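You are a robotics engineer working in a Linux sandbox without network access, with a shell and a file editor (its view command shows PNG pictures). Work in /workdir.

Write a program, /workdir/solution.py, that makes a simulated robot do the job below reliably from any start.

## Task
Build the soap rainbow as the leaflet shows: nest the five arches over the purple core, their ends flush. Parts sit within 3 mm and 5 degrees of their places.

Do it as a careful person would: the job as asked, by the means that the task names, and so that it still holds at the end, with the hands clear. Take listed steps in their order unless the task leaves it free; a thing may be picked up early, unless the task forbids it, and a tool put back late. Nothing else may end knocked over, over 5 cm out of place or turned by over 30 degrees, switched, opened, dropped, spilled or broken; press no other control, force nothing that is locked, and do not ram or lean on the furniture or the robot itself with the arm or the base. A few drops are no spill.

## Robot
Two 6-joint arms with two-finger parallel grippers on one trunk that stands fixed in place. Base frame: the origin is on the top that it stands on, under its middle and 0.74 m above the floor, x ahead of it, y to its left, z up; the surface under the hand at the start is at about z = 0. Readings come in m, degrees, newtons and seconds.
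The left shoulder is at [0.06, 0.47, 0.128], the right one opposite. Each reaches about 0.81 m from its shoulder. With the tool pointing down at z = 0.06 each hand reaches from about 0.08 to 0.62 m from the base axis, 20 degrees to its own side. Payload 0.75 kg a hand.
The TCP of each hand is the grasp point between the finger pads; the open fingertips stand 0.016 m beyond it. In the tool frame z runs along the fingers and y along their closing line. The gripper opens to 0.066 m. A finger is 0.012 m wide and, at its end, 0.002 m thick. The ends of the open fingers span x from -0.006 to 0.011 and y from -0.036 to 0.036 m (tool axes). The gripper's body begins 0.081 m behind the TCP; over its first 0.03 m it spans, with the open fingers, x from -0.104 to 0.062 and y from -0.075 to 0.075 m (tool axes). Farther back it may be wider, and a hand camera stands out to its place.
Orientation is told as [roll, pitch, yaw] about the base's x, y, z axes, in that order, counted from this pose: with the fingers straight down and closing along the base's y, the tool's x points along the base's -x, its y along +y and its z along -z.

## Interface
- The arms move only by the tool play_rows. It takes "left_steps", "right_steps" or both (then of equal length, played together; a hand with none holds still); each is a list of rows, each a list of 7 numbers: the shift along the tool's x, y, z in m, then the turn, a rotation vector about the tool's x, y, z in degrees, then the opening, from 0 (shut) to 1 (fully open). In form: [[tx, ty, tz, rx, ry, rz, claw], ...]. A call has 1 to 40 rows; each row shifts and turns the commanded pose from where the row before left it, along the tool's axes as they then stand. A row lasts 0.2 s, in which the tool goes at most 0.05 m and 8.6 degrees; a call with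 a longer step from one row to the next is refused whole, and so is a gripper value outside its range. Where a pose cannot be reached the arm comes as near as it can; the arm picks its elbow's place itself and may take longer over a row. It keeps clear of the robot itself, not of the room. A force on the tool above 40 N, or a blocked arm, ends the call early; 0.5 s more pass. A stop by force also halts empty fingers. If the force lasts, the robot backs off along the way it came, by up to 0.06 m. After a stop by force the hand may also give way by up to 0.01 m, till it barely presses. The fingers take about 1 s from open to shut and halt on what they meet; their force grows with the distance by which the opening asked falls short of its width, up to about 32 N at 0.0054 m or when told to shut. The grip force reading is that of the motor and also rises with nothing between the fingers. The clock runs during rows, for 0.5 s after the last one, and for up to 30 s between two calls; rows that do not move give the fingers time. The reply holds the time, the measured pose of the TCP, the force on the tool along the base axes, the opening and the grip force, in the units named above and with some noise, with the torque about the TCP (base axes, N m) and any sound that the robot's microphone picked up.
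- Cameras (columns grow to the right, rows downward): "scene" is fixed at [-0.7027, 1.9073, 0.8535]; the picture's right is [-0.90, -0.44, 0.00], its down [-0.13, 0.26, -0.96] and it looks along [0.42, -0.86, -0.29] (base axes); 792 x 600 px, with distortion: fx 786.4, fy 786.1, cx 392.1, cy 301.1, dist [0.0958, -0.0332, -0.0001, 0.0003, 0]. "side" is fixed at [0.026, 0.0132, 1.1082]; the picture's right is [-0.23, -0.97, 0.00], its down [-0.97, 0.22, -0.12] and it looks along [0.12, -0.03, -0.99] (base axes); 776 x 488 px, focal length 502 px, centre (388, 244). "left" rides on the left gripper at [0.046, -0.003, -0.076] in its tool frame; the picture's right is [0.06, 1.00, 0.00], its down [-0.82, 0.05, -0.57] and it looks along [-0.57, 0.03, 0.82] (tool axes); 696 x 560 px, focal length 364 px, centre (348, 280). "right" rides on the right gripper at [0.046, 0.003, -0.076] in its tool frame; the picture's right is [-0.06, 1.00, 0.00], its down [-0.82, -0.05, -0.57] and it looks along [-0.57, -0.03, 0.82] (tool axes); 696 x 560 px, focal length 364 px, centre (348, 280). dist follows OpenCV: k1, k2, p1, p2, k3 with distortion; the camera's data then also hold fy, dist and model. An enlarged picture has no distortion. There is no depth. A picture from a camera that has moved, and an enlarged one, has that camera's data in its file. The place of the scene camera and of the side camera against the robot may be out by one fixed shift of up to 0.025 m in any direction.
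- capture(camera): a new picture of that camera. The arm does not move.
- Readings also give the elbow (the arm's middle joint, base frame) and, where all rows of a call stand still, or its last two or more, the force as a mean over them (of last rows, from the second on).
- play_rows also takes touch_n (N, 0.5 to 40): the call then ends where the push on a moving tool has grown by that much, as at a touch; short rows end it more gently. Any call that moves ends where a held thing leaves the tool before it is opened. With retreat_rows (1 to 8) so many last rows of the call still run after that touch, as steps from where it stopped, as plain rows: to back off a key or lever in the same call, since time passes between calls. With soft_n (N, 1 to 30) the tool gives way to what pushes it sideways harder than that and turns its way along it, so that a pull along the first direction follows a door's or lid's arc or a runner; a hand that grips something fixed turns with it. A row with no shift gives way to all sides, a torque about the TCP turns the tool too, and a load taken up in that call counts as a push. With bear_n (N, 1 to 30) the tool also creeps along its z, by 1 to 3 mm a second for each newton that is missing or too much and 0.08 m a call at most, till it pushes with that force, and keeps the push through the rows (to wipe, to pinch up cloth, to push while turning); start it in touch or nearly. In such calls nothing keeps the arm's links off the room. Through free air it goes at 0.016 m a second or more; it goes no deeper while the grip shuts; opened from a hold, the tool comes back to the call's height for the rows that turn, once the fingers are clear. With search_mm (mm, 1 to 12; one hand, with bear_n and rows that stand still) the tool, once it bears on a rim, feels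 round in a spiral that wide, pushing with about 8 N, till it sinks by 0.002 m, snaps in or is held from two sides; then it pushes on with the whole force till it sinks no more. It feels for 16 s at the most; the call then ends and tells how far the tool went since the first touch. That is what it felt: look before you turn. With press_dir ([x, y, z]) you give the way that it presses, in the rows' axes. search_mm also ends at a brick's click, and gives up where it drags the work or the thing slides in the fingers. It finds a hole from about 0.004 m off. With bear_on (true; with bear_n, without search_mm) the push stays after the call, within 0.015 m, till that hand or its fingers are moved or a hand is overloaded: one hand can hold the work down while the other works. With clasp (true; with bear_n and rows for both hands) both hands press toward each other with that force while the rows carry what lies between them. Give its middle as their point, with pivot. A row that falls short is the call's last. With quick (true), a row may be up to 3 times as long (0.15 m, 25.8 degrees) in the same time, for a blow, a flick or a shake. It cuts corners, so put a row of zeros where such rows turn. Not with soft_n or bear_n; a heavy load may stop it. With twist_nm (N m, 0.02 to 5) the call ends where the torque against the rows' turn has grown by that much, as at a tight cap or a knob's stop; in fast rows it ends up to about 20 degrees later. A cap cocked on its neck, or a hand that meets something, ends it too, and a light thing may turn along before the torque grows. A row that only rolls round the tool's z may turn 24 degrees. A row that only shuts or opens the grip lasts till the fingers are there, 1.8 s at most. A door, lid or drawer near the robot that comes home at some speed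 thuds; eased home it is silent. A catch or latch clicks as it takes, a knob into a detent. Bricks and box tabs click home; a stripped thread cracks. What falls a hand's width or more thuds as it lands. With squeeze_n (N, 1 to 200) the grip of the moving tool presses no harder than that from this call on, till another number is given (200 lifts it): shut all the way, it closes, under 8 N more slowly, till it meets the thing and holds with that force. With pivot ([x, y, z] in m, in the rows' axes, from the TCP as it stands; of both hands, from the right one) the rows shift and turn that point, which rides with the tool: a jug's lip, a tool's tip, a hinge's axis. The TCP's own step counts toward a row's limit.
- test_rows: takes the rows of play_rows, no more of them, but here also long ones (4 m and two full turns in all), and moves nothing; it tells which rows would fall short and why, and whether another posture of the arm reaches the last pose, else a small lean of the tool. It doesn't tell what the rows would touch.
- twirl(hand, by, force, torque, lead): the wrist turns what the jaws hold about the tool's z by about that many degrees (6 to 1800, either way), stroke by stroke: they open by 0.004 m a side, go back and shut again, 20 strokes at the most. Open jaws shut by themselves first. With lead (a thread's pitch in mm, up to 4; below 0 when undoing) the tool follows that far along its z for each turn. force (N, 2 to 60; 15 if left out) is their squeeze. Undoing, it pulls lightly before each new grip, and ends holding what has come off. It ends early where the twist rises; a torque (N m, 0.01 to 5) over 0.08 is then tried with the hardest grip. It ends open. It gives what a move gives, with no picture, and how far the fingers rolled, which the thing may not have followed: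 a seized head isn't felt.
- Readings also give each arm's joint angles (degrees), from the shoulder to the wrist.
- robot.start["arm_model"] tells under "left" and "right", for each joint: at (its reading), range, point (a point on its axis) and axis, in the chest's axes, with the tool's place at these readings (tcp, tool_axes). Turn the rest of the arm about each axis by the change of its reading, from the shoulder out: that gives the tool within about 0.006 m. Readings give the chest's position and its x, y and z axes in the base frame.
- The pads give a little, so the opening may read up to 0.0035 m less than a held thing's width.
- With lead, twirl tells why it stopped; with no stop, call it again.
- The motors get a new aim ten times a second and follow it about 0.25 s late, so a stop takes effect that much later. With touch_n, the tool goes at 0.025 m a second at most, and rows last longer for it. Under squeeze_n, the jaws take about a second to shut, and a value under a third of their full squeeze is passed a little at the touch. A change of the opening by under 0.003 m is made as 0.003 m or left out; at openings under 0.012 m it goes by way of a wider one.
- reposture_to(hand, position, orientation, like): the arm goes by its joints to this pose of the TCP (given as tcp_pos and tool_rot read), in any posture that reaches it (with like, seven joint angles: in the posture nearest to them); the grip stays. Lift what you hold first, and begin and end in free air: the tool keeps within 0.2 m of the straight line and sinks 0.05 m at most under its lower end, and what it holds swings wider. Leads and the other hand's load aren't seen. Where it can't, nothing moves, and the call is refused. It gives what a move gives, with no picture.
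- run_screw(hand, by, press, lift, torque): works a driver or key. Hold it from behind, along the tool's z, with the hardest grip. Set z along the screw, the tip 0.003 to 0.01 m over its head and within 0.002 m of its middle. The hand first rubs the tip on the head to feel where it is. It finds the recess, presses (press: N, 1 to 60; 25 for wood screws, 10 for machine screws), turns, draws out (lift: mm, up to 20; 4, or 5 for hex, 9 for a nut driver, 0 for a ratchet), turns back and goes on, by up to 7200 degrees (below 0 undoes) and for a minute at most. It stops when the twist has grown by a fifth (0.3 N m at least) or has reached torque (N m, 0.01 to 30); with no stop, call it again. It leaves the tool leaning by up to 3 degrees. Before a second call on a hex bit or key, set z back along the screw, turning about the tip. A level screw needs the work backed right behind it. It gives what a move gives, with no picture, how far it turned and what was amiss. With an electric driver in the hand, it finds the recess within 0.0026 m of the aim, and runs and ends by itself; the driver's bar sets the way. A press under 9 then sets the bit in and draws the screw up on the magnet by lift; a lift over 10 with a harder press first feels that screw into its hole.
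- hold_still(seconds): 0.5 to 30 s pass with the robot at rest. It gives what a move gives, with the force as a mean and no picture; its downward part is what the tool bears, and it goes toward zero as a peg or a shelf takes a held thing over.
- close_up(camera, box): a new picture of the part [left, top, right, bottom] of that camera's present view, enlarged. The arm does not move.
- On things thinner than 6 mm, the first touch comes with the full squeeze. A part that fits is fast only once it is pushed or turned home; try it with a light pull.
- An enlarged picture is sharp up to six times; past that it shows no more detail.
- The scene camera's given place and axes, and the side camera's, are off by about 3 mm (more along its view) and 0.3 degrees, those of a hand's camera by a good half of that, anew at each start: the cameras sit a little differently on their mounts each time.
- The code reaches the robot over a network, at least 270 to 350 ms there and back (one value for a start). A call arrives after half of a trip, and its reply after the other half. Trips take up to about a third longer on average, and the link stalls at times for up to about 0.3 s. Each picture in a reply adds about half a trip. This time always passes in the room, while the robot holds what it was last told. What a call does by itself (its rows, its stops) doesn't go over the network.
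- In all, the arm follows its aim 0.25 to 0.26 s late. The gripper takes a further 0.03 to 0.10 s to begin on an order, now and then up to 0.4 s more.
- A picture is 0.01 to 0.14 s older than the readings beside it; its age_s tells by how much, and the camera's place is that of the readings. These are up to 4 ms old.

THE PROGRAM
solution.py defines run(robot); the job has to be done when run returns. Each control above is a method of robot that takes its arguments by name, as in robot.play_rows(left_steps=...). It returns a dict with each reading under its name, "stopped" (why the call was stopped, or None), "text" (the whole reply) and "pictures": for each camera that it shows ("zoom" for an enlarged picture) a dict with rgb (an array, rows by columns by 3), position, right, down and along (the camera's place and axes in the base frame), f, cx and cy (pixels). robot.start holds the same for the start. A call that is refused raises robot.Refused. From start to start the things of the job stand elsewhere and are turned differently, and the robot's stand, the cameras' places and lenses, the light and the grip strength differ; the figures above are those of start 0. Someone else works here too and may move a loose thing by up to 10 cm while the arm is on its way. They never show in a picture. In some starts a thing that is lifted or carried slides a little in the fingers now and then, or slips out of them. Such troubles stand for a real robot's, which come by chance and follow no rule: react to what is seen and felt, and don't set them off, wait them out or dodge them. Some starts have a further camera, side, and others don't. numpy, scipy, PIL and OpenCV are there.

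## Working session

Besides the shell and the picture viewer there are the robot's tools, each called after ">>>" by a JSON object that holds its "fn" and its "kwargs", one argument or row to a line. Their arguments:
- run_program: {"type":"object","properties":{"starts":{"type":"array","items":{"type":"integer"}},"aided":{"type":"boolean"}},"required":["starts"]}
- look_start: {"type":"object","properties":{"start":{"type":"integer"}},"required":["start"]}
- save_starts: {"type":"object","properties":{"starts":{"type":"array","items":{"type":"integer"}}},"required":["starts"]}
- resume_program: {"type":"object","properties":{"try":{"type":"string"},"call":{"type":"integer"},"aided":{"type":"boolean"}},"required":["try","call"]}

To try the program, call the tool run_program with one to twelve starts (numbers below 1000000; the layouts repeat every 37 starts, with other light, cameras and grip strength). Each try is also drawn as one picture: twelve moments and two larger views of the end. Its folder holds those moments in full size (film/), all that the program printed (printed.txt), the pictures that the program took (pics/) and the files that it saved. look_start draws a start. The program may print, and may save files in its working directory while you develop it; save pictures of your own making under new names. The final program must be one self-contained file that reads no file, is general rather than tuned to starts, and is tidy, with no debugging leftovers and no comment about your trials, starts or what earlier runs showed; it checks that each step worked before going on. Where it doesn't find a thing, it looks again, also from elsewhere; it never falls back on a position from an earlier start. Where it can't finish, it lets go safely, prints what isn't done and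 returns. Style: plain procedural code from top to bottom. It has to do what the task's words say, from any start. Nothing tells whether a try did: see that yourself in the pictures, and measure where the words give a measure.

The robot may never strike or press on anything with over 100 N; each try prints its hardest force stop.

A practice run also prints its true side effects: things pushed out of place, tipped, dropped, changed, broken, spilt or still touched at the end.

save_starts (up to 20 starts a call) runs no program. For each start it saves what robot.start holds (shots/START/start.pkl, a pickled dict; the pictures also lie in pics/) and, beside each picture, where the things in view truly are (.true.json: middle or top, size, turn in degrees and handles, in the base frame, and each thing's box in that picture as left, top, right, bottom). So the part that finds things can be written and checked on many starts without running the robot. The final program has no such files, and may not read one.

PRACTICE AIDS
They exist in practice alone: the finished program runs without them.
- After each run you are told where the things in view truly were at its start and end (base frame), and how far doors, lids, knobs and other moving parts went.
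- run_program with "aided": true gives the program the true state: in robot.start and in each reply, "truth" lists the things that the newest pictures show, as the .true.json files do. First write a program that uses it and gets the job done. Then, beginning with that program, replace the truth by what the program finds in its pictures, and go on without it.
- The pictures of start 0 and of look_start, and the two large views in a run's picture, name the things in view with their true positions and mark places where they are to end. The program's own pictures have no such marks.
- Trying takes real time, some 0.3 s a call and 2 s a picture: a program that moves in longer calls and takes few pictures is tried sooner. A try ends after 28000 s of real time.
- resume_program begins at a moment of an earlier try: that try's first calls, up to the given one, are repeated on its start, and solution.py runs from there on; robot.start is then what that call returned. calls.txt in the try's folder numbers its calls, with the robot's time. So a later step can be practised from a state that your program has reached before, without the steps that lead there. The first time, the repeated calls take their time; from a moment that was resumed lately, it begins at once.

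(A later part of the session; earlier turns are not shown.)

View /workdir/v/s.png

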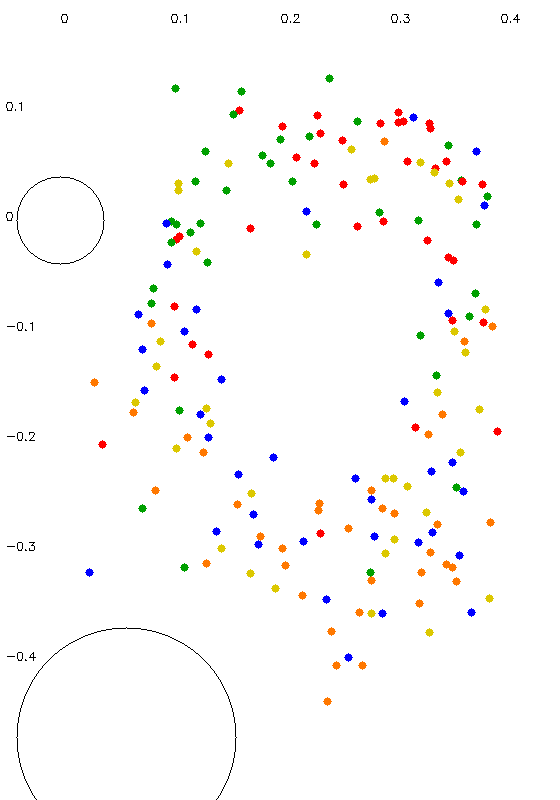

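```bash
cd /workdir && cat mk.sh && wc -l src/*.py && cat src/p0_head.py src/p1_move.py
```

```text
cd /workdir; cat src/p[0-9]_*.py > final.py; cat final.py dev/wrap.py > solution.py; python3 -m py_compile solution.py
  155 src/p0_head.py
  149 src/p1_move.py
  289 src/p2_see.py
  192 src/p3_plan.py
  340 src/p4_job.py
 1125 total
"""Build the soap rainbow: nest five arches over the purple core of the mould.

The right hand does the work and its camera does all the measuring. A pose is a pair
(axes, place) in the base frame. An arch's frame, like the mould's, lies at the middle of
its curve: x across its width, y along its length, z towards its crown.
"""
from functools import lru_cache
from itertools import product

import cv2
import numpy as np
from scipy.spatial.transform import Rotation

# The parts (m), from the core outwards, and their colours (hue from, hue to, least saturation).
RADIUS = {"purple": 0.011, "blue": 0.018, "green": 0.025, "yellow": 0.032, "orange": 0.039, "red": 0.046}
HUES = {"purple": (255, 310, 0.2), "blue": (190, 250, 0.15), "green": (80, 160, 0.3),
        "yellow": (41, 65, 0.65), "orange": (15, 33, 0.74), "red": (-15, 14, 0.4)}
LAYERS = list(RADIUS)
HALF_LENGTH = 0.02235
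LEG = 0.008
WALL = 0.0065
CORE_HEIGHT = 0.028
RIM = -0.0037
BLOCK = np.array([[0.07, 0.046, RIM], [-0.07, 0.046, RIM], [-0.07, -0.046, RIM], [0.07, -0.046, RIM]])
POCKET = np.array([[0.047, 0.023, RIM], [-0.047, 0.023, RIM], [-0.047, -0.023, RIM], [0.047, -0.023, RIM]])
CLAMPS = BLOCK * [1.23, 1.26, 0] + [0, 0, 0.014 - CORE_HEIGHT]
LIES = [(0, 0), (0, 55), (0, 115), (0, 180), (45, 0), (90, 0), (135, 0)]
TABLE_RGB = np.array([125.0, 97.0, 68.0])

# The robot.
DOWN = np.diag([-1.0, 1.0, -1.0])
SHOULDERS = {"left": np.array([0.06, 0.47, 0.128]), "right": np.array([0.06, -0.47, 0.128])}
LINK = 0.303
WRIST = 0.2
JOINTS = [0, 1, 3, 4, 5, 6]
DEAD_BAND = np.radians([0.38, 0.7, -0.65, 0.5, 0.55, 0.6])
FULL_OPENING = 0.066
FINGER = np.array([[0.0126, 0.0101, -0.005], [0.0086, 0, 0.016], [-0.0017, 0, 0.016], [-0.0061, 0, -0.01]])
TIP = np.array([0.0035, 0, 0.016])
SQUEEZE = 20
BITE = 0.01
SURVEY = [(-0.27, 0), (-0.17, 0), (-0.1, 6), (-0.05, 15), (0.0, 25), (-0.38, 0), (-0.44, -8)]
SAG_LIMIT = np.array([0.015, 0.015, 0.018, 4, 4, 4])
TRAVEL_HEIGHT = 0.14
HOVER = 0.016

# The height map of the table, and what it costs to come within a margin of anything on it.
CELL, CELLS, MAP_CORNER = 0.0025, 480, np.array([-0.3, -0.8])
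MARGIN_COSTS = [(0.012, 4), (0.008, 10), (0.004, 40), (0.001, np.inf)]


# ---------------------------------------------------------------- geometry

def unit(vectors):
    return vectors / (np.linalg.norm(vectors, axis=-1, keepdims=True) + 1e-12)


def turn(x, y, z):
    """Rotation matrix of a rotation vector in degrees."""
    return Rotation.from_rotvec([x, y, z], degrees=True).as_matrix()


def degrees_of(matrix):
    """Rotation vector, in degrees, of a rotation matrix."""
    return Rotation.from_matrix(matrix).as_rotvec(degrees=True)


def placed(pose, points):
    return points @ pose[0].T + pose[1]


def compose(first, second):
    return first[0] @ second[0], placed(first, second[1])


def inverse(pose):
    return pose[0].T, -pose[1] @ pose[0]


def shifted(pose, shift):
    return pose[0], pose[1] + shift


def gap(pose, goal):
    """How far a pose is off its goal, along (m) and about (degrees) the goal's axes."""
    axes, place = compose(inverse(goal), pose)
    return place, degrees_of(axes)


def facing(pose, direction):
    """The pose of a two-ended part, counted so that its x points with the direction."""
    return pose if pose[0][:, 0] @ direction >= 0 else (pose[0] @ turn(0, 0, 180), pose[1])


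def upright(pose, height):
    """The same place and heading, standing level at the height."""
    return turn(0, 0, np.degrees(np.arctan2(-pose[0][0, 1], pose[0][1, 1]))), np.r_[pose[1][:2], height]


def levelled(pose):
    """A pose that is nearly square to the table, made exactly so."""
    axes, place = pose
    up = max([*axes.T, *-axes.T], key=lambda axis: axis[2])
    return (turn(*np.degrees(np.cross(up, [0, 0, 1]))) @ axes if up[2] > 0.98 else axes), place


def backed(pose, distance):
    return shifted(pose, -distance * pose[0][:, 2])


def leaning(lean_x, lean_y, yaw):
    """Tool axes: fingers down, turned by yaw, then leant about the base's x and y."""
    return turn(lean_x, lean_y, 0) @ turn(0, 0, yaw) @ DOWN


def lean_of(hand, pose):
    """The inverse of leaning, with the yaw that the wrist's roll can take; and that roll."""
    along = pose[0][:, 2]
    lean = unit(np.cross([0, 0, -1], along)) * np.degrees(np.arccos(np.clip(-along[2], -1, 1)))
    yaw = degrees_of(turn(*-lean) @ pose[0] @ DOWN)[2]
    wrist = pose[1] - WRIST * along - SHOULDERS[hand]
    heading = np.degrees(np.arctan2(wrist[1], wrist[0]))
    roll = (yaw - heading + 180) % 360 - 180
    return np.array([lean[0], lean[1], heading + roll]), roll


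def arch_corners(name, inset=0.0):
    """Points along the two outer rims of an arch; with the wall as inset, along the inner ones."""
    angle = np.linspace(0, np.pi, 37)
    across = (RADIUS[name] - inset) * np.r_[1, np.cos(angle), -1]
    up = np.r_[-LEG, (RADIUS[name] - inset) * np.sin(angle), -LEG]
    return np.vstack([np.c_[across, np.full(len(up), end), up] for end in (-HALF_LENGTH, HALF_LENGTH)])


def arch_pieces(name):
    """An arch cut into convex pieces, each given by its eight corners."""
    rims = np.vstack([arch_corners(name, inset).reshape(2, -1, 3) for inset in (0, WALL)])[:, np.r_[0, 1:38:3, 38]]
    return np.vstack([rims[:, :-1], rims[:, 1:]]).swapaxes(0, 1)


def arch_outline(name, eye):
    """The edges, as starts and ends, at which an arch turns away from an eye in its frame."""
    outer, inner = (arch_corners(name, inset).reshape(2, -1, 3) for inset in (0, WALL))
    one, other = np.hstack([outer, inner[:, ::-1]])
    after = np.roll(np.arange(len(one)), -1)
    facets = (np.cross(one[after] - one, eye - one)[:, 1] > 0).astype(int)
    sense = np.r_[facets - (eye[1] < -HALF_LENGTH), facets - (eye[1] > HALF_LENGTH), facets - np.roll(facets, 1)]
    starts, ends = np.vstack([one, other[after], other]), np.vstack([one[after], other, one])
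    return np.vstack([starts[sense > 0], ends[sense < 0]]), np.vstack([ends[sense > 0], starts[sense < 0]])


def grounded(name, pose):
    """An arch that is at or near the table's height, set exactly on it."""
    lowest = placed(levelled(pose), arch_corners(name))[:, 2].min()
    return shifted(levelled(pose), [0, 0, -lowest if lowest < 0.011 else 0])

# ---------------------------------------------------------------- moving

def read_pose(reply, hand):
    axes = Rotation.from_euler("xyz", reply[hand + "_tool_rot"], degrees=True).as_matrix() @ DOWN
    return axes, np.array(reply[hand + "_tcp_pos"], float)


def camera_pose(picture):
    axes = Rotation.from_matrix(np.array([picture["right"], picture["down"], picture["along"]]).T)
    return axes.as_matrix(), np.array(picture["position"], float)


def new_arm(robot, hand):
    """What is known of an arm. 'aim' is its commanded pose and 'sag' how far it rests off that;
    'skew' turns its readings into the true orientation; 'mount' is its camera in the tool frame."""
    pose = read_pose(robot.start, hand)
    return {"robot": robot, "hand": hand, "reply": robot.start, "aim": pose, "claw": 1.0, "width": 0.0,
            "sag": np.zeros(6), "skew": np.eye(3), "gain": np.ones(3), "mount_error": np.zeros(3),
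            "mount": compose(inverse(pose), camera_pose(robot.start["pictures"][hand]))}


def tool_pose(arm):
    axes, place = read_pose(arm["reply"], arm["hand"])
    return arm["skew"] @ axes, place


def opening(arm):
    return arm["reply"][arm["hand"] + "_opening"]


def rows_through(arm, aims):
    rows = []
    for before, after in zip([arm["aim"]] + aims, aims):
        rows.append(np.r_[(*gap(after, before), arm["claw"])].tolist())
    return {arm["hand"] + "_steps": rows}


def play(arm, aims, **options):
    """Send the hand through commanded poses. False if it was stopped on the way."""
    for first in range(0, len(aims), 40):
        part = aims[first:first + 40]
        arm["reply"] = arm["robot"].play_rows(**rows_through(arm, part), **options)
        arm["aim"] = part[-1]
        reached = read_pose(arm["reply"], arm["hand"])
        shift, twist = gap(reached, arm["aim"])
        if arm["reply"]["stopped"] or np.linalg.norm(shift) > 0.03 or np.linalg.norm(twist) > 8:
            print("move cut short:", arm["reply"]["stopped"] or "out of reach")
            arm["aim"] = reached
            return False
    return True


def aim_for(arm, pose):
    """The pose to command so that the tool comes to rest at the given one."""
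    return turn(*-arm["sag"][3:]) @ arm["skew"].T @ pose[0], pose[1] - arm["sag"][:3]


def way_between(hand, start, end, step, swing=6):
    """Poses along the straight line, rolling the way round that the wrist allows."""
    lean_from, lean_to = lean_of(hand, start)[0], lean_of(hand, end)[0]
    count = 1 + int(max(np.linalg.norm(end[1] - start[1]) / step, np.linalg.norm(lean_to - lean_from) / swing))
    return [(leaning(*(lean_from + share * (lean_to - lean_from))), start[1] + share * (end[1] - start[1]))
            for share in np.arange(1, count + 1) / count]


def wrist_room(hand, pose):
    """How far (m) a commanded pose is inside the arm's bounds: the wrist neither too near, too far, across
    the trunk nor overbent, the gripper off the shoulder, and the elbow not out where a wall may be."""
    mirror = [1, 1 if hand == "right" else -1, 1]
    wrist = (backed(pose, WRIST)[1] - SHOULDERS[hand]) * mirror
    out, span = np.linalg.norm(wrist[:2]), np.linalg.norm(wrist)
    rise = np.arctan2(wrist[2], out) + np.arccos(min(span / (2 * LINK), 1))
    elbow = LINK * np.r_[np.cos(rise) * wrist[:2] / out, np.sin(rise)]
    bend = np.arccos(unit(wrist - elbow) @ (pose[0][:, 2] * mirror))
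    body = np.linalg.norm((backed(pose, 0.11)[1] - SHOULDERS[hand])[:2])
    return min(out - 0.165, body - 0.17, 0.582 - span, wrist[0] + 0.005 - 0.245 * wrist[1],
               (np.radians(128) - bend) * WRIST, elbow[1] + 0.06)


def eased(hand, pose):
    """A pose on the way, leant just so far that it comes within the arm's bounds."""
    middle = SHOULDERS[hand] + [0.25, 0.25 if hand == "right" else -0.25, 0]
    poses = [pose]
    while wrist_room(hand, pose) < 0.003 and len(poses) < 50 and pose[0][2, 2] < -0.6:
        towards = unit((middle - backed(pose, WRIST)[1]) * [1, 1, 0])
        pose = turn(*np.cross([0, 0, 1], towards)) @ pose[0], pose[1]
        poses.append(pose)
    return max(poses, key=lambda pose: wrist_room(hand, pose))


def glide(arm, poses, step=0.025):
    hand, aims = arm["hand"], [arm["aim"]]
    for pose in poses:
        for aim in way_between(hand, aims[-1], aim_for(arm, pose), step):
            aims += way_between(hand, aims[-1], eased(hand, aim), 0.04, 7)
    return play(arm, aims[1:] + aims[-1:])


def travel(arm, pose, height=TRAVEL_HEIGHT):
    """Up to the height, across, and down to the pose."""
    axes, place = tool_pose(arm)
    rise = [(axes, np.r_[place[:2], height])] if place[2] < height - 0.015 else []
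    above = [(pose[0], np.r_[pose[1][:2], height])] if pose[1][2] < height else []
    return glide(arm, rise + above + [pose])


def friction_band(arm):
    """The tool's shift and turn when every joint is led across its friction."""
    model = arm["robot"].start["arm_model"][arm["hand"]]
    angles = arm["reply"][arm["hand"] + "_joint angles"]
    link, joints = (np.eye(3), np.zeros(3)), []
    for i in JOINTS:
        axis, point = unit(np.array(model["axis"][i], float)), np.array(model["point"][i], float)
        joints.append((link[0] @ axis, placed(link, point)))
        swing = turn(*axis * (angles[i] - model["at"][i]))
        link = compose(link, (swing, point - swing @ point))
    tcp = placed(link, np.array(model["tcp"], float))
    return DEAD_BAND @ np.array([np.r_[np.cross(axis, tcp - point), np.degrees(axis)] for axis, point in joints])


def shake_to(arm, pose, strongest=1.5):
    """Go to a near pose and rock the joints, less and less, so that friction lets them reach it."""
    aim, band = aim_for(arm, pose), friction_band(arm)
    aims = way_between(arm["hand"], arm["aim"], aim, 0.005, 3)
    for i, size in enumerate(np.linspace(strongest, 0.5, 12)):
        rock = (-1) ** i * size * band
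        aims += [(turn(*rock[3:]) @ aim[0], aim[1] + rock[:3])] * 2
    return play(arm, aims + [aim] * 2)


def settle(arm, pose, within):
    """Bring the tool to a near pose in free air, learning how it sags there."""
    for _ in range(3):
        if not shake_to(arm, pose):
            return False
        axes, place = tool_pose(arm)
        error = np.r_[place - pose[1], degrees_of(axes @ pose[0].T)]
        close = np.linalg.norm(error[:3]) < within
        arm["sag"] = np.clip(arm["sag"] + error * (0.5 if close else 0.9), -SAG_LIMIT, SAG_LIMIT)
        if close:
            break
    return True


def set_claw(arm, claw):
    arm["claw"] = claw
    return play(arm, [arm["aim"]] * 7, squeeze_n=SQUEEZE)
```

```bash
cd /workdir && cat src/p2_see.py
```

```text
# ---------------------------------------------------------------- seeing

def look(arm):
    """A picture of the hand camera, with where it and the tool truly were."""
    picture = arm["robot"].capture(camera=arm["hand"])["pictures"][arm["hand"]]
    axes, place = compose(camera_pose(picture), inverse(arm["mount"]))
    tool = arm["skew"] @ axes, place
    rgb = cv2.GaussianBlur(np.asarray(picture["rgb"], np.float32), (0, 0), 0.7) * np.float32(arm["gain"])
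    view = {"rgb": rgb, "hsv": cv2.cvtColor(rgb, cv2.COLOR_RGB2HSV), "tool": tool, "opening": opening(arm),
            "camera": compose(tool, shifted(arm["mount"], arm["mount_error"])),
            "f": picture["f"], "centre": np.array([picture["cx"], picture["cy"]]) - 0.5}
    view["border"] = np.pad(np.zeros(np.subtract(rgb.shape[:2], 4), np.uint8), 2, constant_values=1)
    view["fingers"] = view["border"].copy()
    for side in (-1, 1):
        outer, top, bottom, inner = project(view, tool, finger_corners(view, side))
        paint(view["fingers"], [top, bottom, top + 900 * unit(outer - top), bottom + 900 * unit(inner - bottom)], 5)
    return view


def project(view, pose, points):
    """The pixels of points that are given in the frame of a pose."""
    local = placed(compose(inverse(view["camera"]), pose), points)
    return view["centre"] + view["f"] * local[..., :2] / np.maximum(local[..., 2:], 1e-3)


def on_level(view, pixels, height):
    """Where the rays of pixels meet a level plane."""
    axes, place = view["camera"]
    rays = np.insert((pixels - view["centre"]) / view["f"], 2, 1, axis=-1) @ axes.T
    return place + rays * (place[2] - height) / np.maximum(-rays[..., 2:], 0.05)


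def paint(image, pixels, margin, value=1):
    hull = cv2.convexHull(np.clip(np.round(pixels), -3000, 3000).astype(np.int32))
    cv2.fillPoly(image, [hull], value)
    cv2.polylines(image, [hull], True, value, 2 * margin + 1)
    return image


def sample(image, pixels):
    grid = pixels.reshape(len(pixels), -1, 2).astype(np.float32)
    values = cv2.remap(image, grid, None, cv2.INTER_LINEAR, borderMode=cv2.BORDER_REPLICATE)
    return values.reshape(pixels.shape[:-1] + image.shape[2:])


def chroma(rgb):
    return (rgb + 5) / (rgb + 5).sum(axis=-1, keepdims=True)


def outlines(mask, least_area):
    mask = cv2.morphologyEx(mask.astype(np.uint8), cv2.MORPH_OPEN, np.ones((3, 3)))
    mask = cv2.morphologyEx(mask, cv2.MORPH_CLOSE, np.ones((7, 7)))
    contours = cv2.findContours(mask, cv2.RETR_EXTERNAL, cv2.CHAIN_APPROX_NONE)[0]
    return [contour[:, 0] for contour in contours if cv2.contourArea(contour) > least_area]


def coloured(view, name):
    """The pixels that have the colour of a part."""
    if name not in view:
        low, high, least = HUES[name]
        hue, saturation, value = cv2.split(view["hsv"])
        view[name] = ((hue - low) % 360 < high - low) & (saturation > least) & (saturation * value > 12)
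    return view[name]


def colour_patches(view, name):
    return outlines(coloured(view, name), 80)


def paper_sheets(view):
    """Outlines of the leaflets: large, white, and ahead of the work."""
    hue, saturation, value = cv2.split(view["hsv"])
    ahead = on_level(view, np.indices(hue.shape).T[..., ::-1].swapaxes(0, 1), 0)[..., 0] > 0.33
    scale = view["f"] / view["camera"][1][2]
    return outlines((saturation < 0.31) & (value > 100) & ahead, 0.003 * scale ** 2)


def loose_patches(view, name):
    """The patches of a colour that are not printed on a leaflet."""
    leaflets = np.zeros_like(view["border"])
    for sheet in paper_sheets(view):
        paint(leaflets, sheet, 0)
    return [patch for patch in colour_patches(view, name) if sample(leaflets, patch).mean() < 0.8]


def finger_corners(view, side):
    return (FINGER + [0, view["opening"] / 2, 0]) * [1, side, 1]


def firmness(degrees, metres, frame=(np.eye(3), np.zeros(3))):
    """How firmly a guessed pose is believed, from the doubt in it about and along the axes of a frame on it."""
    axes, pivot = frame
    moves = np.block([[axes.T, np.zeros((3, 3))], [axes.T @ np.cross(np.eye(3), pivot).T, axes.T]])
    moves = moves / np.r_[np.radians(degrees) * np.ones(3), metres * np.ones(3)][:, None]
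    return moves.T @ moves


def adjust(view, pose, prior, belief, points, normals, found, scale):
    """Move a pose so that its points fall on the lines found for them in the picture, against the
    firmness of the belief in a prior pose. Returns the pose and the points' misses in pixels."""
    to_camera = view["camera"][0].T @ prior[0]
    for _ in range(4):
        local = placed(compose(inverse(view["camera"]), pose), points)
        misses = ((found - project(view, pose, points)) * normals).sum(axis=1)
        slope = np.c_[normals, -(normals * local[:, :2]).sum(axis=1) / local[:, 2]]
        slope = slope * view["f"] / local[:, 2:] @ to_camera
        rates = np.c_[np.cross(points @ pose[0].T @ prior[0], slope), slope]
        weighted = rates.T / (4 * (scale ** 2 + misses ** 2))
        shift, twist = gap(pose, prior)
        step = np.linalg.solve(weighted @ rates + belief, weighted @ misses - belief @ np.r_[np.radians(twist), shift])
        pose = turn(*np.degrees(prior[0] @ step[:3])) @ pose[0], pose[1] + prior[0] @ step[3:]
    return pose, misses


def find_edges(view, pixels, normals, reach, colour):
    """Along each normal, the place where the colour ends (None: where the dark fingers end)."""
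    steps = np.arange(-reach - 1, reach + 1.1, 0.5)
    lines = pixels[:, None] + normals[:, None] * steps[:, None]
    sideways = (normals[:, ::-1] * [1, -1])[:, None]
    rgb = np.mean([sample(view["rgb"], lines + k * sideways) for k in range(-2, 3)], axis=0)
    change, brightness = rgb[:, 2:] - rgb[:, :-2], rgb[:, 1:-1].sum(axis=2)
    contrast = np.linalg.norm(change, axis=2)
    if colour is None:
        score = change.sum(axis=2) / (brightness + 200)
    else:
        unlike = np.linalg.norm(chroma(rgb) - colour, axis=2)
        score = 3 * (unlike[:, 2:] - unlike[:, :-2]) + contrast / (brightness + 60)
    near = np.abs(np.arange(score.shape[1]) - score.argmax(axis=1)[:, None]) <= 2
    best = np.clip((contrast * near).argmax(axis=1), 1, score.shape[1] - 2)
    before, peak, after = (contrast[np.arange(len(best)), best + k] for k in (-1, 0, 1))
    fraction = np.clip(0.5 * (before - after) / np.minimum(before - 2 * peak + after, -1e-9), -1, 1)
    return pixels + normals * (steps[best + 1] + 0.5 * fraction)[:, None]


def fit_edges(view, pose, prior, belief, edges_at, colour, hidden, reach):
    """Fit a body by its edges, searching ever less far. edges_at(pose) gives their two ends.
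    Returns the pose and the share of the visible edge that was found in its place."""
    while True:
        starts, ends = edges_at(pose)
        runs = project(view, pose, ends) - project(view, pose, starts)
        lengths = np.minimum(np.linalg.norm(runs, axis=1), 900)
        marks = np.arange(0.5, lengths.sum(), 3)
        edge = np.searchsorted(np.cumsum(lengths), marks)
        points = ends[edge] + (starts - ends)[edge] * ((np.cumsum(lengths)[edge] - marks) / lengths[edge])[:, None]
        pixels, normals = project(view, pose, points), unit(runs)[edge, ::-1] * [1, -1]
        shown = sum(sample(hidden, pixels + k * reach * normals) for k in (-1, 0, 1)) == 0
        if shown.sum() < 12:
            return pose, 0.0
        found = find_edges(view, pixels[shown], normals[shown], reach, colour)
        pose, misses = adjust(view, pose, prior, belief, points[shown], normals[shown], found, reach / 5)
        if reach <= 2.5:
            return pose, np.mean(np.abs(misses) < 0.8)
        reach = max(2.5, reach * 0.68)


def fit_patch(view, name, patch, prior, belief, hidden):
    """Rough pose of an arch from the extent of its colour patch, and the mean miss in m."""
    angle = np.arange(48) * np.pi / 24
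    compass = np.c_[np.cos(angle), np.sin(angle)]
    farthest = patch[(patch @ compass.T).argmax(axis=0)]
    pose, corners = prior, arch_corners(name)
    shown = sample(hidden, farthest + 2 * compass) == 0
    if shown.sum() < 8:
        return pose, 1.0
    for scale in (12, 5, 2):
        points = corners[(project(view, pose, corners) @ compass.T).argmax(axis=0)]
        pose, misses = adjust(view, pose, prior, belief, points[shown], compass[shown],
                              (farthest + 0.5 * compass)[shown], scale)
    pixel = np.linalg.norm(pose[1] - view["camera"][1]) / view["f"]
    return pose, np.abs(misses).mean() * pixel + 0.006 * (1 - shown.mean())


def silhouette(view, name, pose, margin=0):
    image = np.zeros_like(view["border"])
    for piece in project(view, pose, arch_pieces(name)):
        paint(image, piece, margin)
    return image


def fit_arch(view, name, pose, prior, belief, hidden, reach=14):
    """Exact pose of an arch from its outline against the background."""
    def outline(pose):
        cuts = np.linspace(*arch_outline(name, placed(inverse(pose), view["camera"][1])), 6)
        starts, ends = cuts[:-1].reshape(-1, 3), cuts[1:].reshape(-1, 3)
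        first, last = project(view, pose, starts), project(view, pose, ends)
        outside = (first + last) / 2 + 4 * unit(last - first)[:, ::-1] * [1, -1]
        free = sample(silhouette(view, name, pose), outside) == 0
        return starts[free], ends[free]

    own = view["rgb"][(silhouette(view, name, pose, 4) > 0) & coloured(view, name)]
    if len(own) < 30:
        return pose, 0.0
    return fit_edges(view, pose, prior, belief, outline, np.median(chroma(own), axis=0), hidden, reach)


def fit_mould(view, prior, belief, hidden, reach):
    """Exact pose of the mould from the edges of its top: the outer ones and the pocket's ends."""
    def top_edges(pose):
        eye = placed(inverse(pose), view["camera"][1])
        middles = (BLOCK + np.roll(BLOCK, 1, axis=0)) * [0.5, 0.5, 0]
        sharp = ((eye - middles) * unit(middles)).sum(axis=1) < 0.005
        return (np.vstack([BLOCK[sharp], POCKET[[1, 3]]]),
                np.vstack([np.roll(BLOCK, 1, axis=0)[sharp], POCKET[[2, 0]]]))

    wood = project(view, prior, np.array([[x, y, RIM] for x in np.linspace(-0.06, 0.06, 13) for y in (-0.035, 0.035)]))
    wood = wood[sample(hidden, wood) == 0]
    if len(wood) < 3:
        return prior, 0.0
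    colour = np.median(chroma(sample(view["rgb"], wood)), axis=0)
    return fit_edges(view, prior, prior, belief, top_edges, colour, hidden, reach)


def sightings(view, name, height):
    """Where the picture may show that arch standing: (doubt, pose), the surest first."""
    patches = sorted(loose_patches(view, name), key=cv2.contourArea)[-6:]
    # A highlight may cut an arch's colour in two, so pairs of patches are tried as well.
    patches += [np.vstack([one, other]) for i, one in enumerate(patches) for other in patches[:i]]
    belief = firmness([2, 2, 40], [0.03, 0.03, 0.005])
    found = []
    for patch in patches:
        extent = on_level(view, patch, height + RADIUS[name] / 2)
        if not RADIUS[name] < np.ptp(extent, axis=0).max() < 0.055 + 2.5 * RADIUS[name]:
            continue
        place = np.r_[(extent.min(axis=0) + extent.max(axis=0))[:2] / 2, height]
        pose, miss = min((fit_patch(view, name, patch, (turn(0, 0, yaw), place), belief, view["fingers"])
                          for yaw in (0, 45, 90, 135)), key=lambda fit: fit[1])
        if miss < 0.012:
            pose, match = fit_arch(view, name, pose, upright(pose, height), belief, view["fingers"], 8)
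            found.append((miss + 0.006 * (1 - match) + 0.1 * abs(pose[1][2] - height), pose))
    return sorted(found, key=lambda sighting: sighting[0])


def overlap(view, name, pose, patches):
    """How well an arch at a pose covers its colour patches, and nothing else: 0 to 1."""
    seen, drawn = cv2.fillPoly(np.zeros_like(view["border"]), patches, 1), silhouette(view, name, pose)
    shown = view["fingers"] == 0
    return np.count_nonzero(seen & drawn & shown) / (1 + np.count_nonzero((seen | drawn) & shown))


def patches_near(view, name, place):
    """The largest patch of a colour near a place, and those right beside it."""
    patches = [patch for patch in loose_patches(view, name)
               if np.linalg.norm(on_level(view, patch.mean(axis=0), place[2]) - place) < 0.13]
    largest = max(patches, key=cv2.contourArea, default=None)
    size = 2 * RADIUS[name] * view["f"] / np.linalg.norm(view["camera"][1] - place)
    return [patch for patch in patches if np.linalg.norm(patch.mean(axis=0) - largest.mean(axis=0)) < 0.9 * size]


def any_pose(views, name, place):
    """The pose of an arch that lies near the place in any way at all, from several views; or None."""
    seen = [(view, patches) for view in views for patches in [patches_near(view, name, place)] if patches]
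    if len(seen) < 2:
        return None
    guesses, wide, narrow = [], firmness(25, 0.03), firmness(1.5, 0.005)
    for view, patches in seen:
        outline, fits = np.vstack(patches), []
        middle = on_level(view, (outline.min(axis=0) + outline.max(axis=0)) / 2, place[2])
        for (roll, pitch), yaw in product(LIES, range(0, 360, 45)):
            axes = turn(0, 0, yaw) @ turn(roll, pitch, 0)
            start = axes, middle - axes[:, 2] * (RADIUS[name] - LEG) / 2
            fits.append(fit_patch(view, name, outline, start, wide, view["fingers"])[0])
        fits.sort(key=lambda pose: -overlap(view, name, pose, patches))
        fits = [fit_arch(view, name, pose, pose, wide, view["fingers"], 8)[0] for pose in fits[:8]]
        guesses += fits + [upright(pose, pose[1][2]) for pose in fits[:3]]
    results = []
    for guess in guesses:
        scores, places = [], []
        for view, patches in seen:
            pose = fit_patch(view, name, np.vstack(patches), guess, narrow, view["fingers"])[0]
            pose, match = fit_arch(view, name, pose, guess, narrow, view["fingers"], 8)
            scores.append(match + overlap(view, name, pose, patches))
            places.append(pose[1])
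        if sorted(scores)[-2] > 1.1:
            square = np.abs(guess[0][2]).max() > 0.99
            results.append((sum(scores) + 0.1 * square, (guess[0], np.average(places, axis=0, weights=np.power(scores, 4)))))
    return max(results, key=lambda result: result[0])[1] if results else None


def calibrate_mount(arm, view):
    """Correct the camera's place on the hand by where it sees the open fingers."""
    one, other = finger_corners(view, 1)[::-1], finger_corners(view, -1)
    edges = np.vstack([one[:-1], other[:-1]]), np.vstack([one[1:], other[1:]])
    pose, match = fit_edges(view, view["tool"], view["tool"], firmness(0.1, 0.003),
                            lambda pose: edges, None, view["border"], 20)
    if match > 0.75:
        arm["mount_error"] = arm["mount_error"] - gap(pose, view["tool"])[0]
    return match > 0.75
```

```bash
cd /workdir && cat src/p3_plan.py
```

```text
# ---------------------------------------------------------------- planning

@lru_cache
def hand_points(claw):
    """Points on the fingers and on the underside of the gripper's body, in the tool frame."""
    fingers = [[x, side * (claw * FULL_OPENING / 2 + out), TIP[2] - back]
               for back in np.linspace(0, 0.08, 9) for side in (-1, 1) for out in (0, 0.002 + back / 2)
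               for x in (-0.002 - back / 6, 0.009 + back / 5)]
    body = [[x, y, -0.081] for x in np.linspace(-0.104, 0.062, 10) for y in np.linspace(-0.075, 0.075, 9)]
    return np.array(fingers + body)


def cells_of(points):
    return tuple(np.clip((points[:, :2] - MAP_CORNER) / CELL, 0, CELLS - 1).astype(int).T)


def height_maps(world, but=None):
    """For each margin, the heights that keep a point so far from all on the table but one arch."""
    ahead = MAP_CORNER[0] + CELL * np.arange(CELLS)[:, None]
    heights = np.float32(np.maximum(2 * (ahead - world["leaflet"]), 0))
    pieces = [placed(world["mould"], part) for part in (CLAMPS, BLOCK)]
    for name, pose in {**world["arches"], world["top"]: world["mould"]}.items():
        if name != but:
            pieces += list(placed(pose, arch_pieces(name)))
    for piece in sorted(pieces, key=lambda piece: piece[:, 2].max()):
        paint(heights, np.transpose(cells_of(piece)[::-1]), 0, piece[:, 2].max())
    maps = []
    for margin, _ in MARGIN_COSTS:
        disc = cv2.getStructuringElement(cv2.MORPH_ELLIPSE, (2 * round(margin / CELL) + 1,) * 2)
        maps.append(cv2.dilate(heights + (heights > 0) * np.float32(margin / 2), disc) + margin / 2)
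    return maps


def crowding(maps, points):
    """The cost of having these points close to, or in, the table and what stands on it."""
    cells = cells_of(points)
    return sum(cost for heights, (_, cost) in zip(maps, MARGIN_COSTS) if np.any(points[:, 2] < heights[cells]))


def stands_free(maps, name, pose):
    """The cost of standing an arch at a pose on the table, by how near its neighbours are."""
    points = placed(pose, np.vstack([arch_corners(name)[::3] * [1, share, 1] for share in (1, 0.3)]))
    return crowding(maps, points * [1, 1, 0] + [0, 0, 0.01])


def pose_cost(arm, maps, pose, hand):
    """The cost of working at a pose with the hand's points; infinite where that cannot be."""
    if pose[0][2, 2] > -0.62:
        return np.inf
    aim = aim_for(arm, pose)
    if min(wrist_room(arm["hand"], backed(aim, distance)) for distance in (0, 0.02)) < 0.01:
        return np.inf
    if abs(lean_of(arm["hand"], aim)[1]) > 160:
        return np.inf
    return crowding(maps, placed(pose, hand))


def robot_agrees(arm, poses):
    """Ask the robot itself whether it can get to the poses, one after the other, from above."""
    hand, aims = arm["hand"], [arm["aim"]]
    for pose in [(poses[0][0], np.r_[poses[0][1][:2], TRAVEL_HEIGHT])] + poses:
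        aims += [eased(hand, aim) for aim in way_between(hand, aims[-1], aim_for(arm, pose), 0.1, 30)]
    return "every row is in reach" in arm["robot"].test_rows(**rows_through(arm, aims[1:]))["text"]


def first_possible(arm, choices):
    """The cheapest choice whose poses the arm can reach, or None."""
    choices = sorted((choice for choice in choices if choice["cost"] < np.inf), key=lambda choice: choice["cost"])
    return next((choice for choice in choices[:80] if robot_agrees(arm, choice["poses"])), None)


def end_grip(name, yaw, pitch, roll):
    """A finger on each end of the crown. Square, it can nest the arch; pitched, move it. Rolled or
    askew, the soap would squirt out, so it can only twist the arch round on the table."""
    askew = abs((yaw + 90) % 180 - 90)
    use = "twist" if askew or abs(roll) > 8 else "move" if abs(pitch) > 7 or abs(roll) > 4 else "nest"
    axes = turn(0, 0, yaw) @ turn(0, pitch, 0) @ turn(roll, 0, 0) @ DOWN
    rise = HALF_LENGTH * abs(np.sin(np.radians(roll)))
    bite = {"nest": BITE - rise, "move": BITE + 0.004, "twist": WALL + rise}[use]
    return {"pose": (axes, [0, 0, RADIUS[name] - WALL / 2] + axes @ ([0, 0, bite - WALL / 2] - TIP)), "use": use,
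            "cost": {"nest": 0, "move": 25, "twist": 60}[use] + 0.7 * abs(pitch) + 1.5 * abs(roll) + askew,
            "claws": (1.0,) if askew else (1.0, 0.85), "rest": np.eye(3)}


def side_grip(name, leg, flip, angle):
    """The fingers across a small arch (leg 0) or on one leg of a large one, coming at an angle from
    the crown towards an end. 'rest' is the best way in which the arch can then be put down."""
    axes = turn(-angle, 0, 0) @ turn(0, 0, 90 + flip) @ DOWN
    from_crown = abs(angle) <= 45
    tip = np.array([leg * (RADIUS[name] - WALL / 2), 0.008 * np.sin(np.radians(angle)),
                    np.interp(abs(angle), [0, 45, 90, 180], [-0.005, -0.0015, -0.003, 0.003])])
    around = np.eye(3)
    if leg and from_crown:
        around, tip[1:] = turn(0, -13 * leg, 0), [0.013 * np.sign(angle), -0.005]
    tipped = 0 if from_crown else 90 * np.sign(angle) if abs(angle) <= 135 else 180
    return {"pose": (around @ axes, around @ (tip - axes @ TIP)), "use": "move",
            "cost": 30 + 70 * abs(leg) + 0.7 * abs(angle) + 1.5 * abs(tipped),
            "claws": (0.4,) if leg else (min(1.0, (2 * RADIUS[name] + 0.018) / FULL_OPENING),), "rest": turn(tipped, 0, 0)}


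@lru_cache
def grips_on(name):
    """All the grips on an arch with which it can also be put down; the cheapest first."""
    grips = [end_grip(name, flip + askew, pitch, roll) for flip, askew, pitch, roll
             in product((0, 180), (0, -20, 20), range(-42, 43, 7), range(-32, 33, 4)) if not askew or abs(roll) <= 20]
    legs = (0,) if 2 * RADIUS[name] < FULL_OPENING - 0.012 else (-1, 1)
    grips += [side_grip(name, leg, flip, angle) for leg, flip, angle in product(legs, (0, 180), range(-165, 181, 15))
              if leg == 0 or abs(angle) >= 45]
    return sorted((grip for grip in grips if 0.001 < placed(
        compose(grounded(name, (grip["rest"], np.zeros(3))), grip["pose"]), hand_points(grip["claws"][-1]))[:, 2].min()),
        key=lambda grip: grip["cost"])


def twist_of(arch, pose):
    """The tool's and the arch's poses while the wrist rolls till the fingers' closing line is level."""
    roll = (np.degrees(np.arctan2(pose[0][2, 1], pose[0][2, 0] + 1e-6)) + 90) % 180 - 90
    tools = [(pose[0] @ turn(0, 0, angle), pose[1]) for angle in np.linspace(0, roll, 5)]
    return [(tool, (upright(tool, 0)[0], arch[1])) for tool in tools]


def choose_grip(arm, world, name):
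    """The best grip on an arch as it lies, with the 'claw' to come with; or None."""
    maps, arch, choices = height_maps(world, name), world["arches"][name], []
    yaw_now = lean_of(arm["hand"], tool_pose(arm))[0][2]
    for grip in grips_on(name):
        if grip["use"] == "twist" and arch[0][2, 2] < 0.98:
            continue
        pose = compose(arch, grip["pose"])
        for claw in grip["claws"]:
            cost = grip["cost"] + 6 * (claw < grip["claws"][0]) + pose_cost(arm, maps, pose, hand_points(claw))
            if cost < np.inf:
                twist = twist_of(arch, pose) if grip["use"] == "twist" else []
                cost += max((pose_cost(arm, maps, tool, hand_points(0.85)) + stands_free(maps, name, turned)
                             for tool, turned in twist), default=0)
                cost += abs(lean_of(arm["hand"], pose)[0][2] - yaw_now) / 60
                cost += sum(8 for failed in world["failed"]
                            if np.linalg.norm(failed[1] - pose[1]) < 0.015 and np.trace(failed[0].T @ pose[0]) > 2.9)
                choices.append({**grip, "cost": cost, "claw": claw, "poses": [pose] + [tool for tool, _ in twist[1:]]})
    return first_possible(arm, choices)


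def choose_spot(arm, world, name, grip, held):
    """A free 'spot' on the table for the held arch, where it can be gripped again in a better way."""
    maps, choices, hand = height_maps(world, name), [], hand_points(grip["claw"])
    rest = grounded(name, (grip["rest"], np.zeros(3)))
    better = [other for other in grips_on(name)
              if other["use"] != "twist" and compose(rest, other["pose"])[0][2, 2] < -0.62][:2]
    clear = [0, 0, max(0.002 - placed(compose(rest, inverse(held)), hand)[:, 2].min(), 0)]
    axes, place = tool_pose(arm)
    beside = world["mould"][1][1] + np.arange(-0.34, 0.17, 0.02)
    for x, y, yaw in product(np.arange(0.16, 0.37, 0.02), beside, range(0, 360, 30)):
        spot = turn(0, 0, yaw) @ rest[0], rest[1] + [x, y, 0]
        pose = shifted(compose(spot, inverse(held)), clear)
        cost = 3 * stands_free(maps, name, spot)
        if cost < 200:
            cost += pose_cost(arm, maps, pose, hand)
        if cost < 200:
            # The arch will not come to stand exactly there, so the next grip needs room all round.
            cost += min(max(pose_cost(arm, maps, shifted(compose(spot, other["pose"]), off), hand_points(other["claws"][0]))
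                            for off in ([-0.01, 0, 0], [0, 0.015, 0], [0, -0.012, 0])) for other in better)
            cost += 30 * (np.linalg.norm(pose[1] - place) + abs(x - 0.26)) + np.linalg.norm(degrees_of(pose[0] @ axes.T)) / 45
            choices.append({"cost": cost, "poses": [pose], "spot": spot})
    return first_possible(arm, choices)


def choose_viewpoints(arm, world, place):
    """Three poses from which the camera sees a place from well apart."""
    maps, hand = height_maps(world), hand_points(1.0)
    poses = [backed((leaning(*angles), place), 0.12) for angles in product(*[range(-40, 41, 10)] * 2, range(-90, 270, 45))]
    poses = [pose for pose in poses if pose_cost(arm, maps, pose, hand) == 0 and pose[0][2, 2] < -0.75]
    rays = [unit(place - placed(pose, arm["mount"][1])) for pose in poses]
    yaws = [lean_of(arm["hand"], pose)[0][2] for pose in poses]
    yaw, taken, chosen = lean_of(arm["hand"], tool_pose(arm))[0][2], [], []
    for _ in range(3):
        choice = first_possible(arm, [
            {"cost": ray[2] + abs(turned - yaw) / 900 + 2 * max([ray @ other for other in taken] + [0.7]),
             "poses": [pose], "ray": ray} for pose, ray, turned in zip(poses, rays, yaws)])
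        if choice is not None:
            taken.append(choice["ray"])
            chosen += choice["poses"]
    return chosen


def clear_height(arm, world, name, held, goal):
    """The height of the TCP at which the hand and its arch pass over everything on the way to a goal."""
    heights = height_maps(world, name)[0]
    load = np.vstack([hand_points(0.7), placed(held, arch_corners(name))])
    way = [tool_pose(arm)] + way_between(arm["hand"], tool_pose(arm), goal, 0.01)
    points = np.vstack([placed((axes, place * [1, 1, 0]), load) for axes, place in way])
    return (heights[cells_of(points)] - points[:, 2]).max() + 0.014
```

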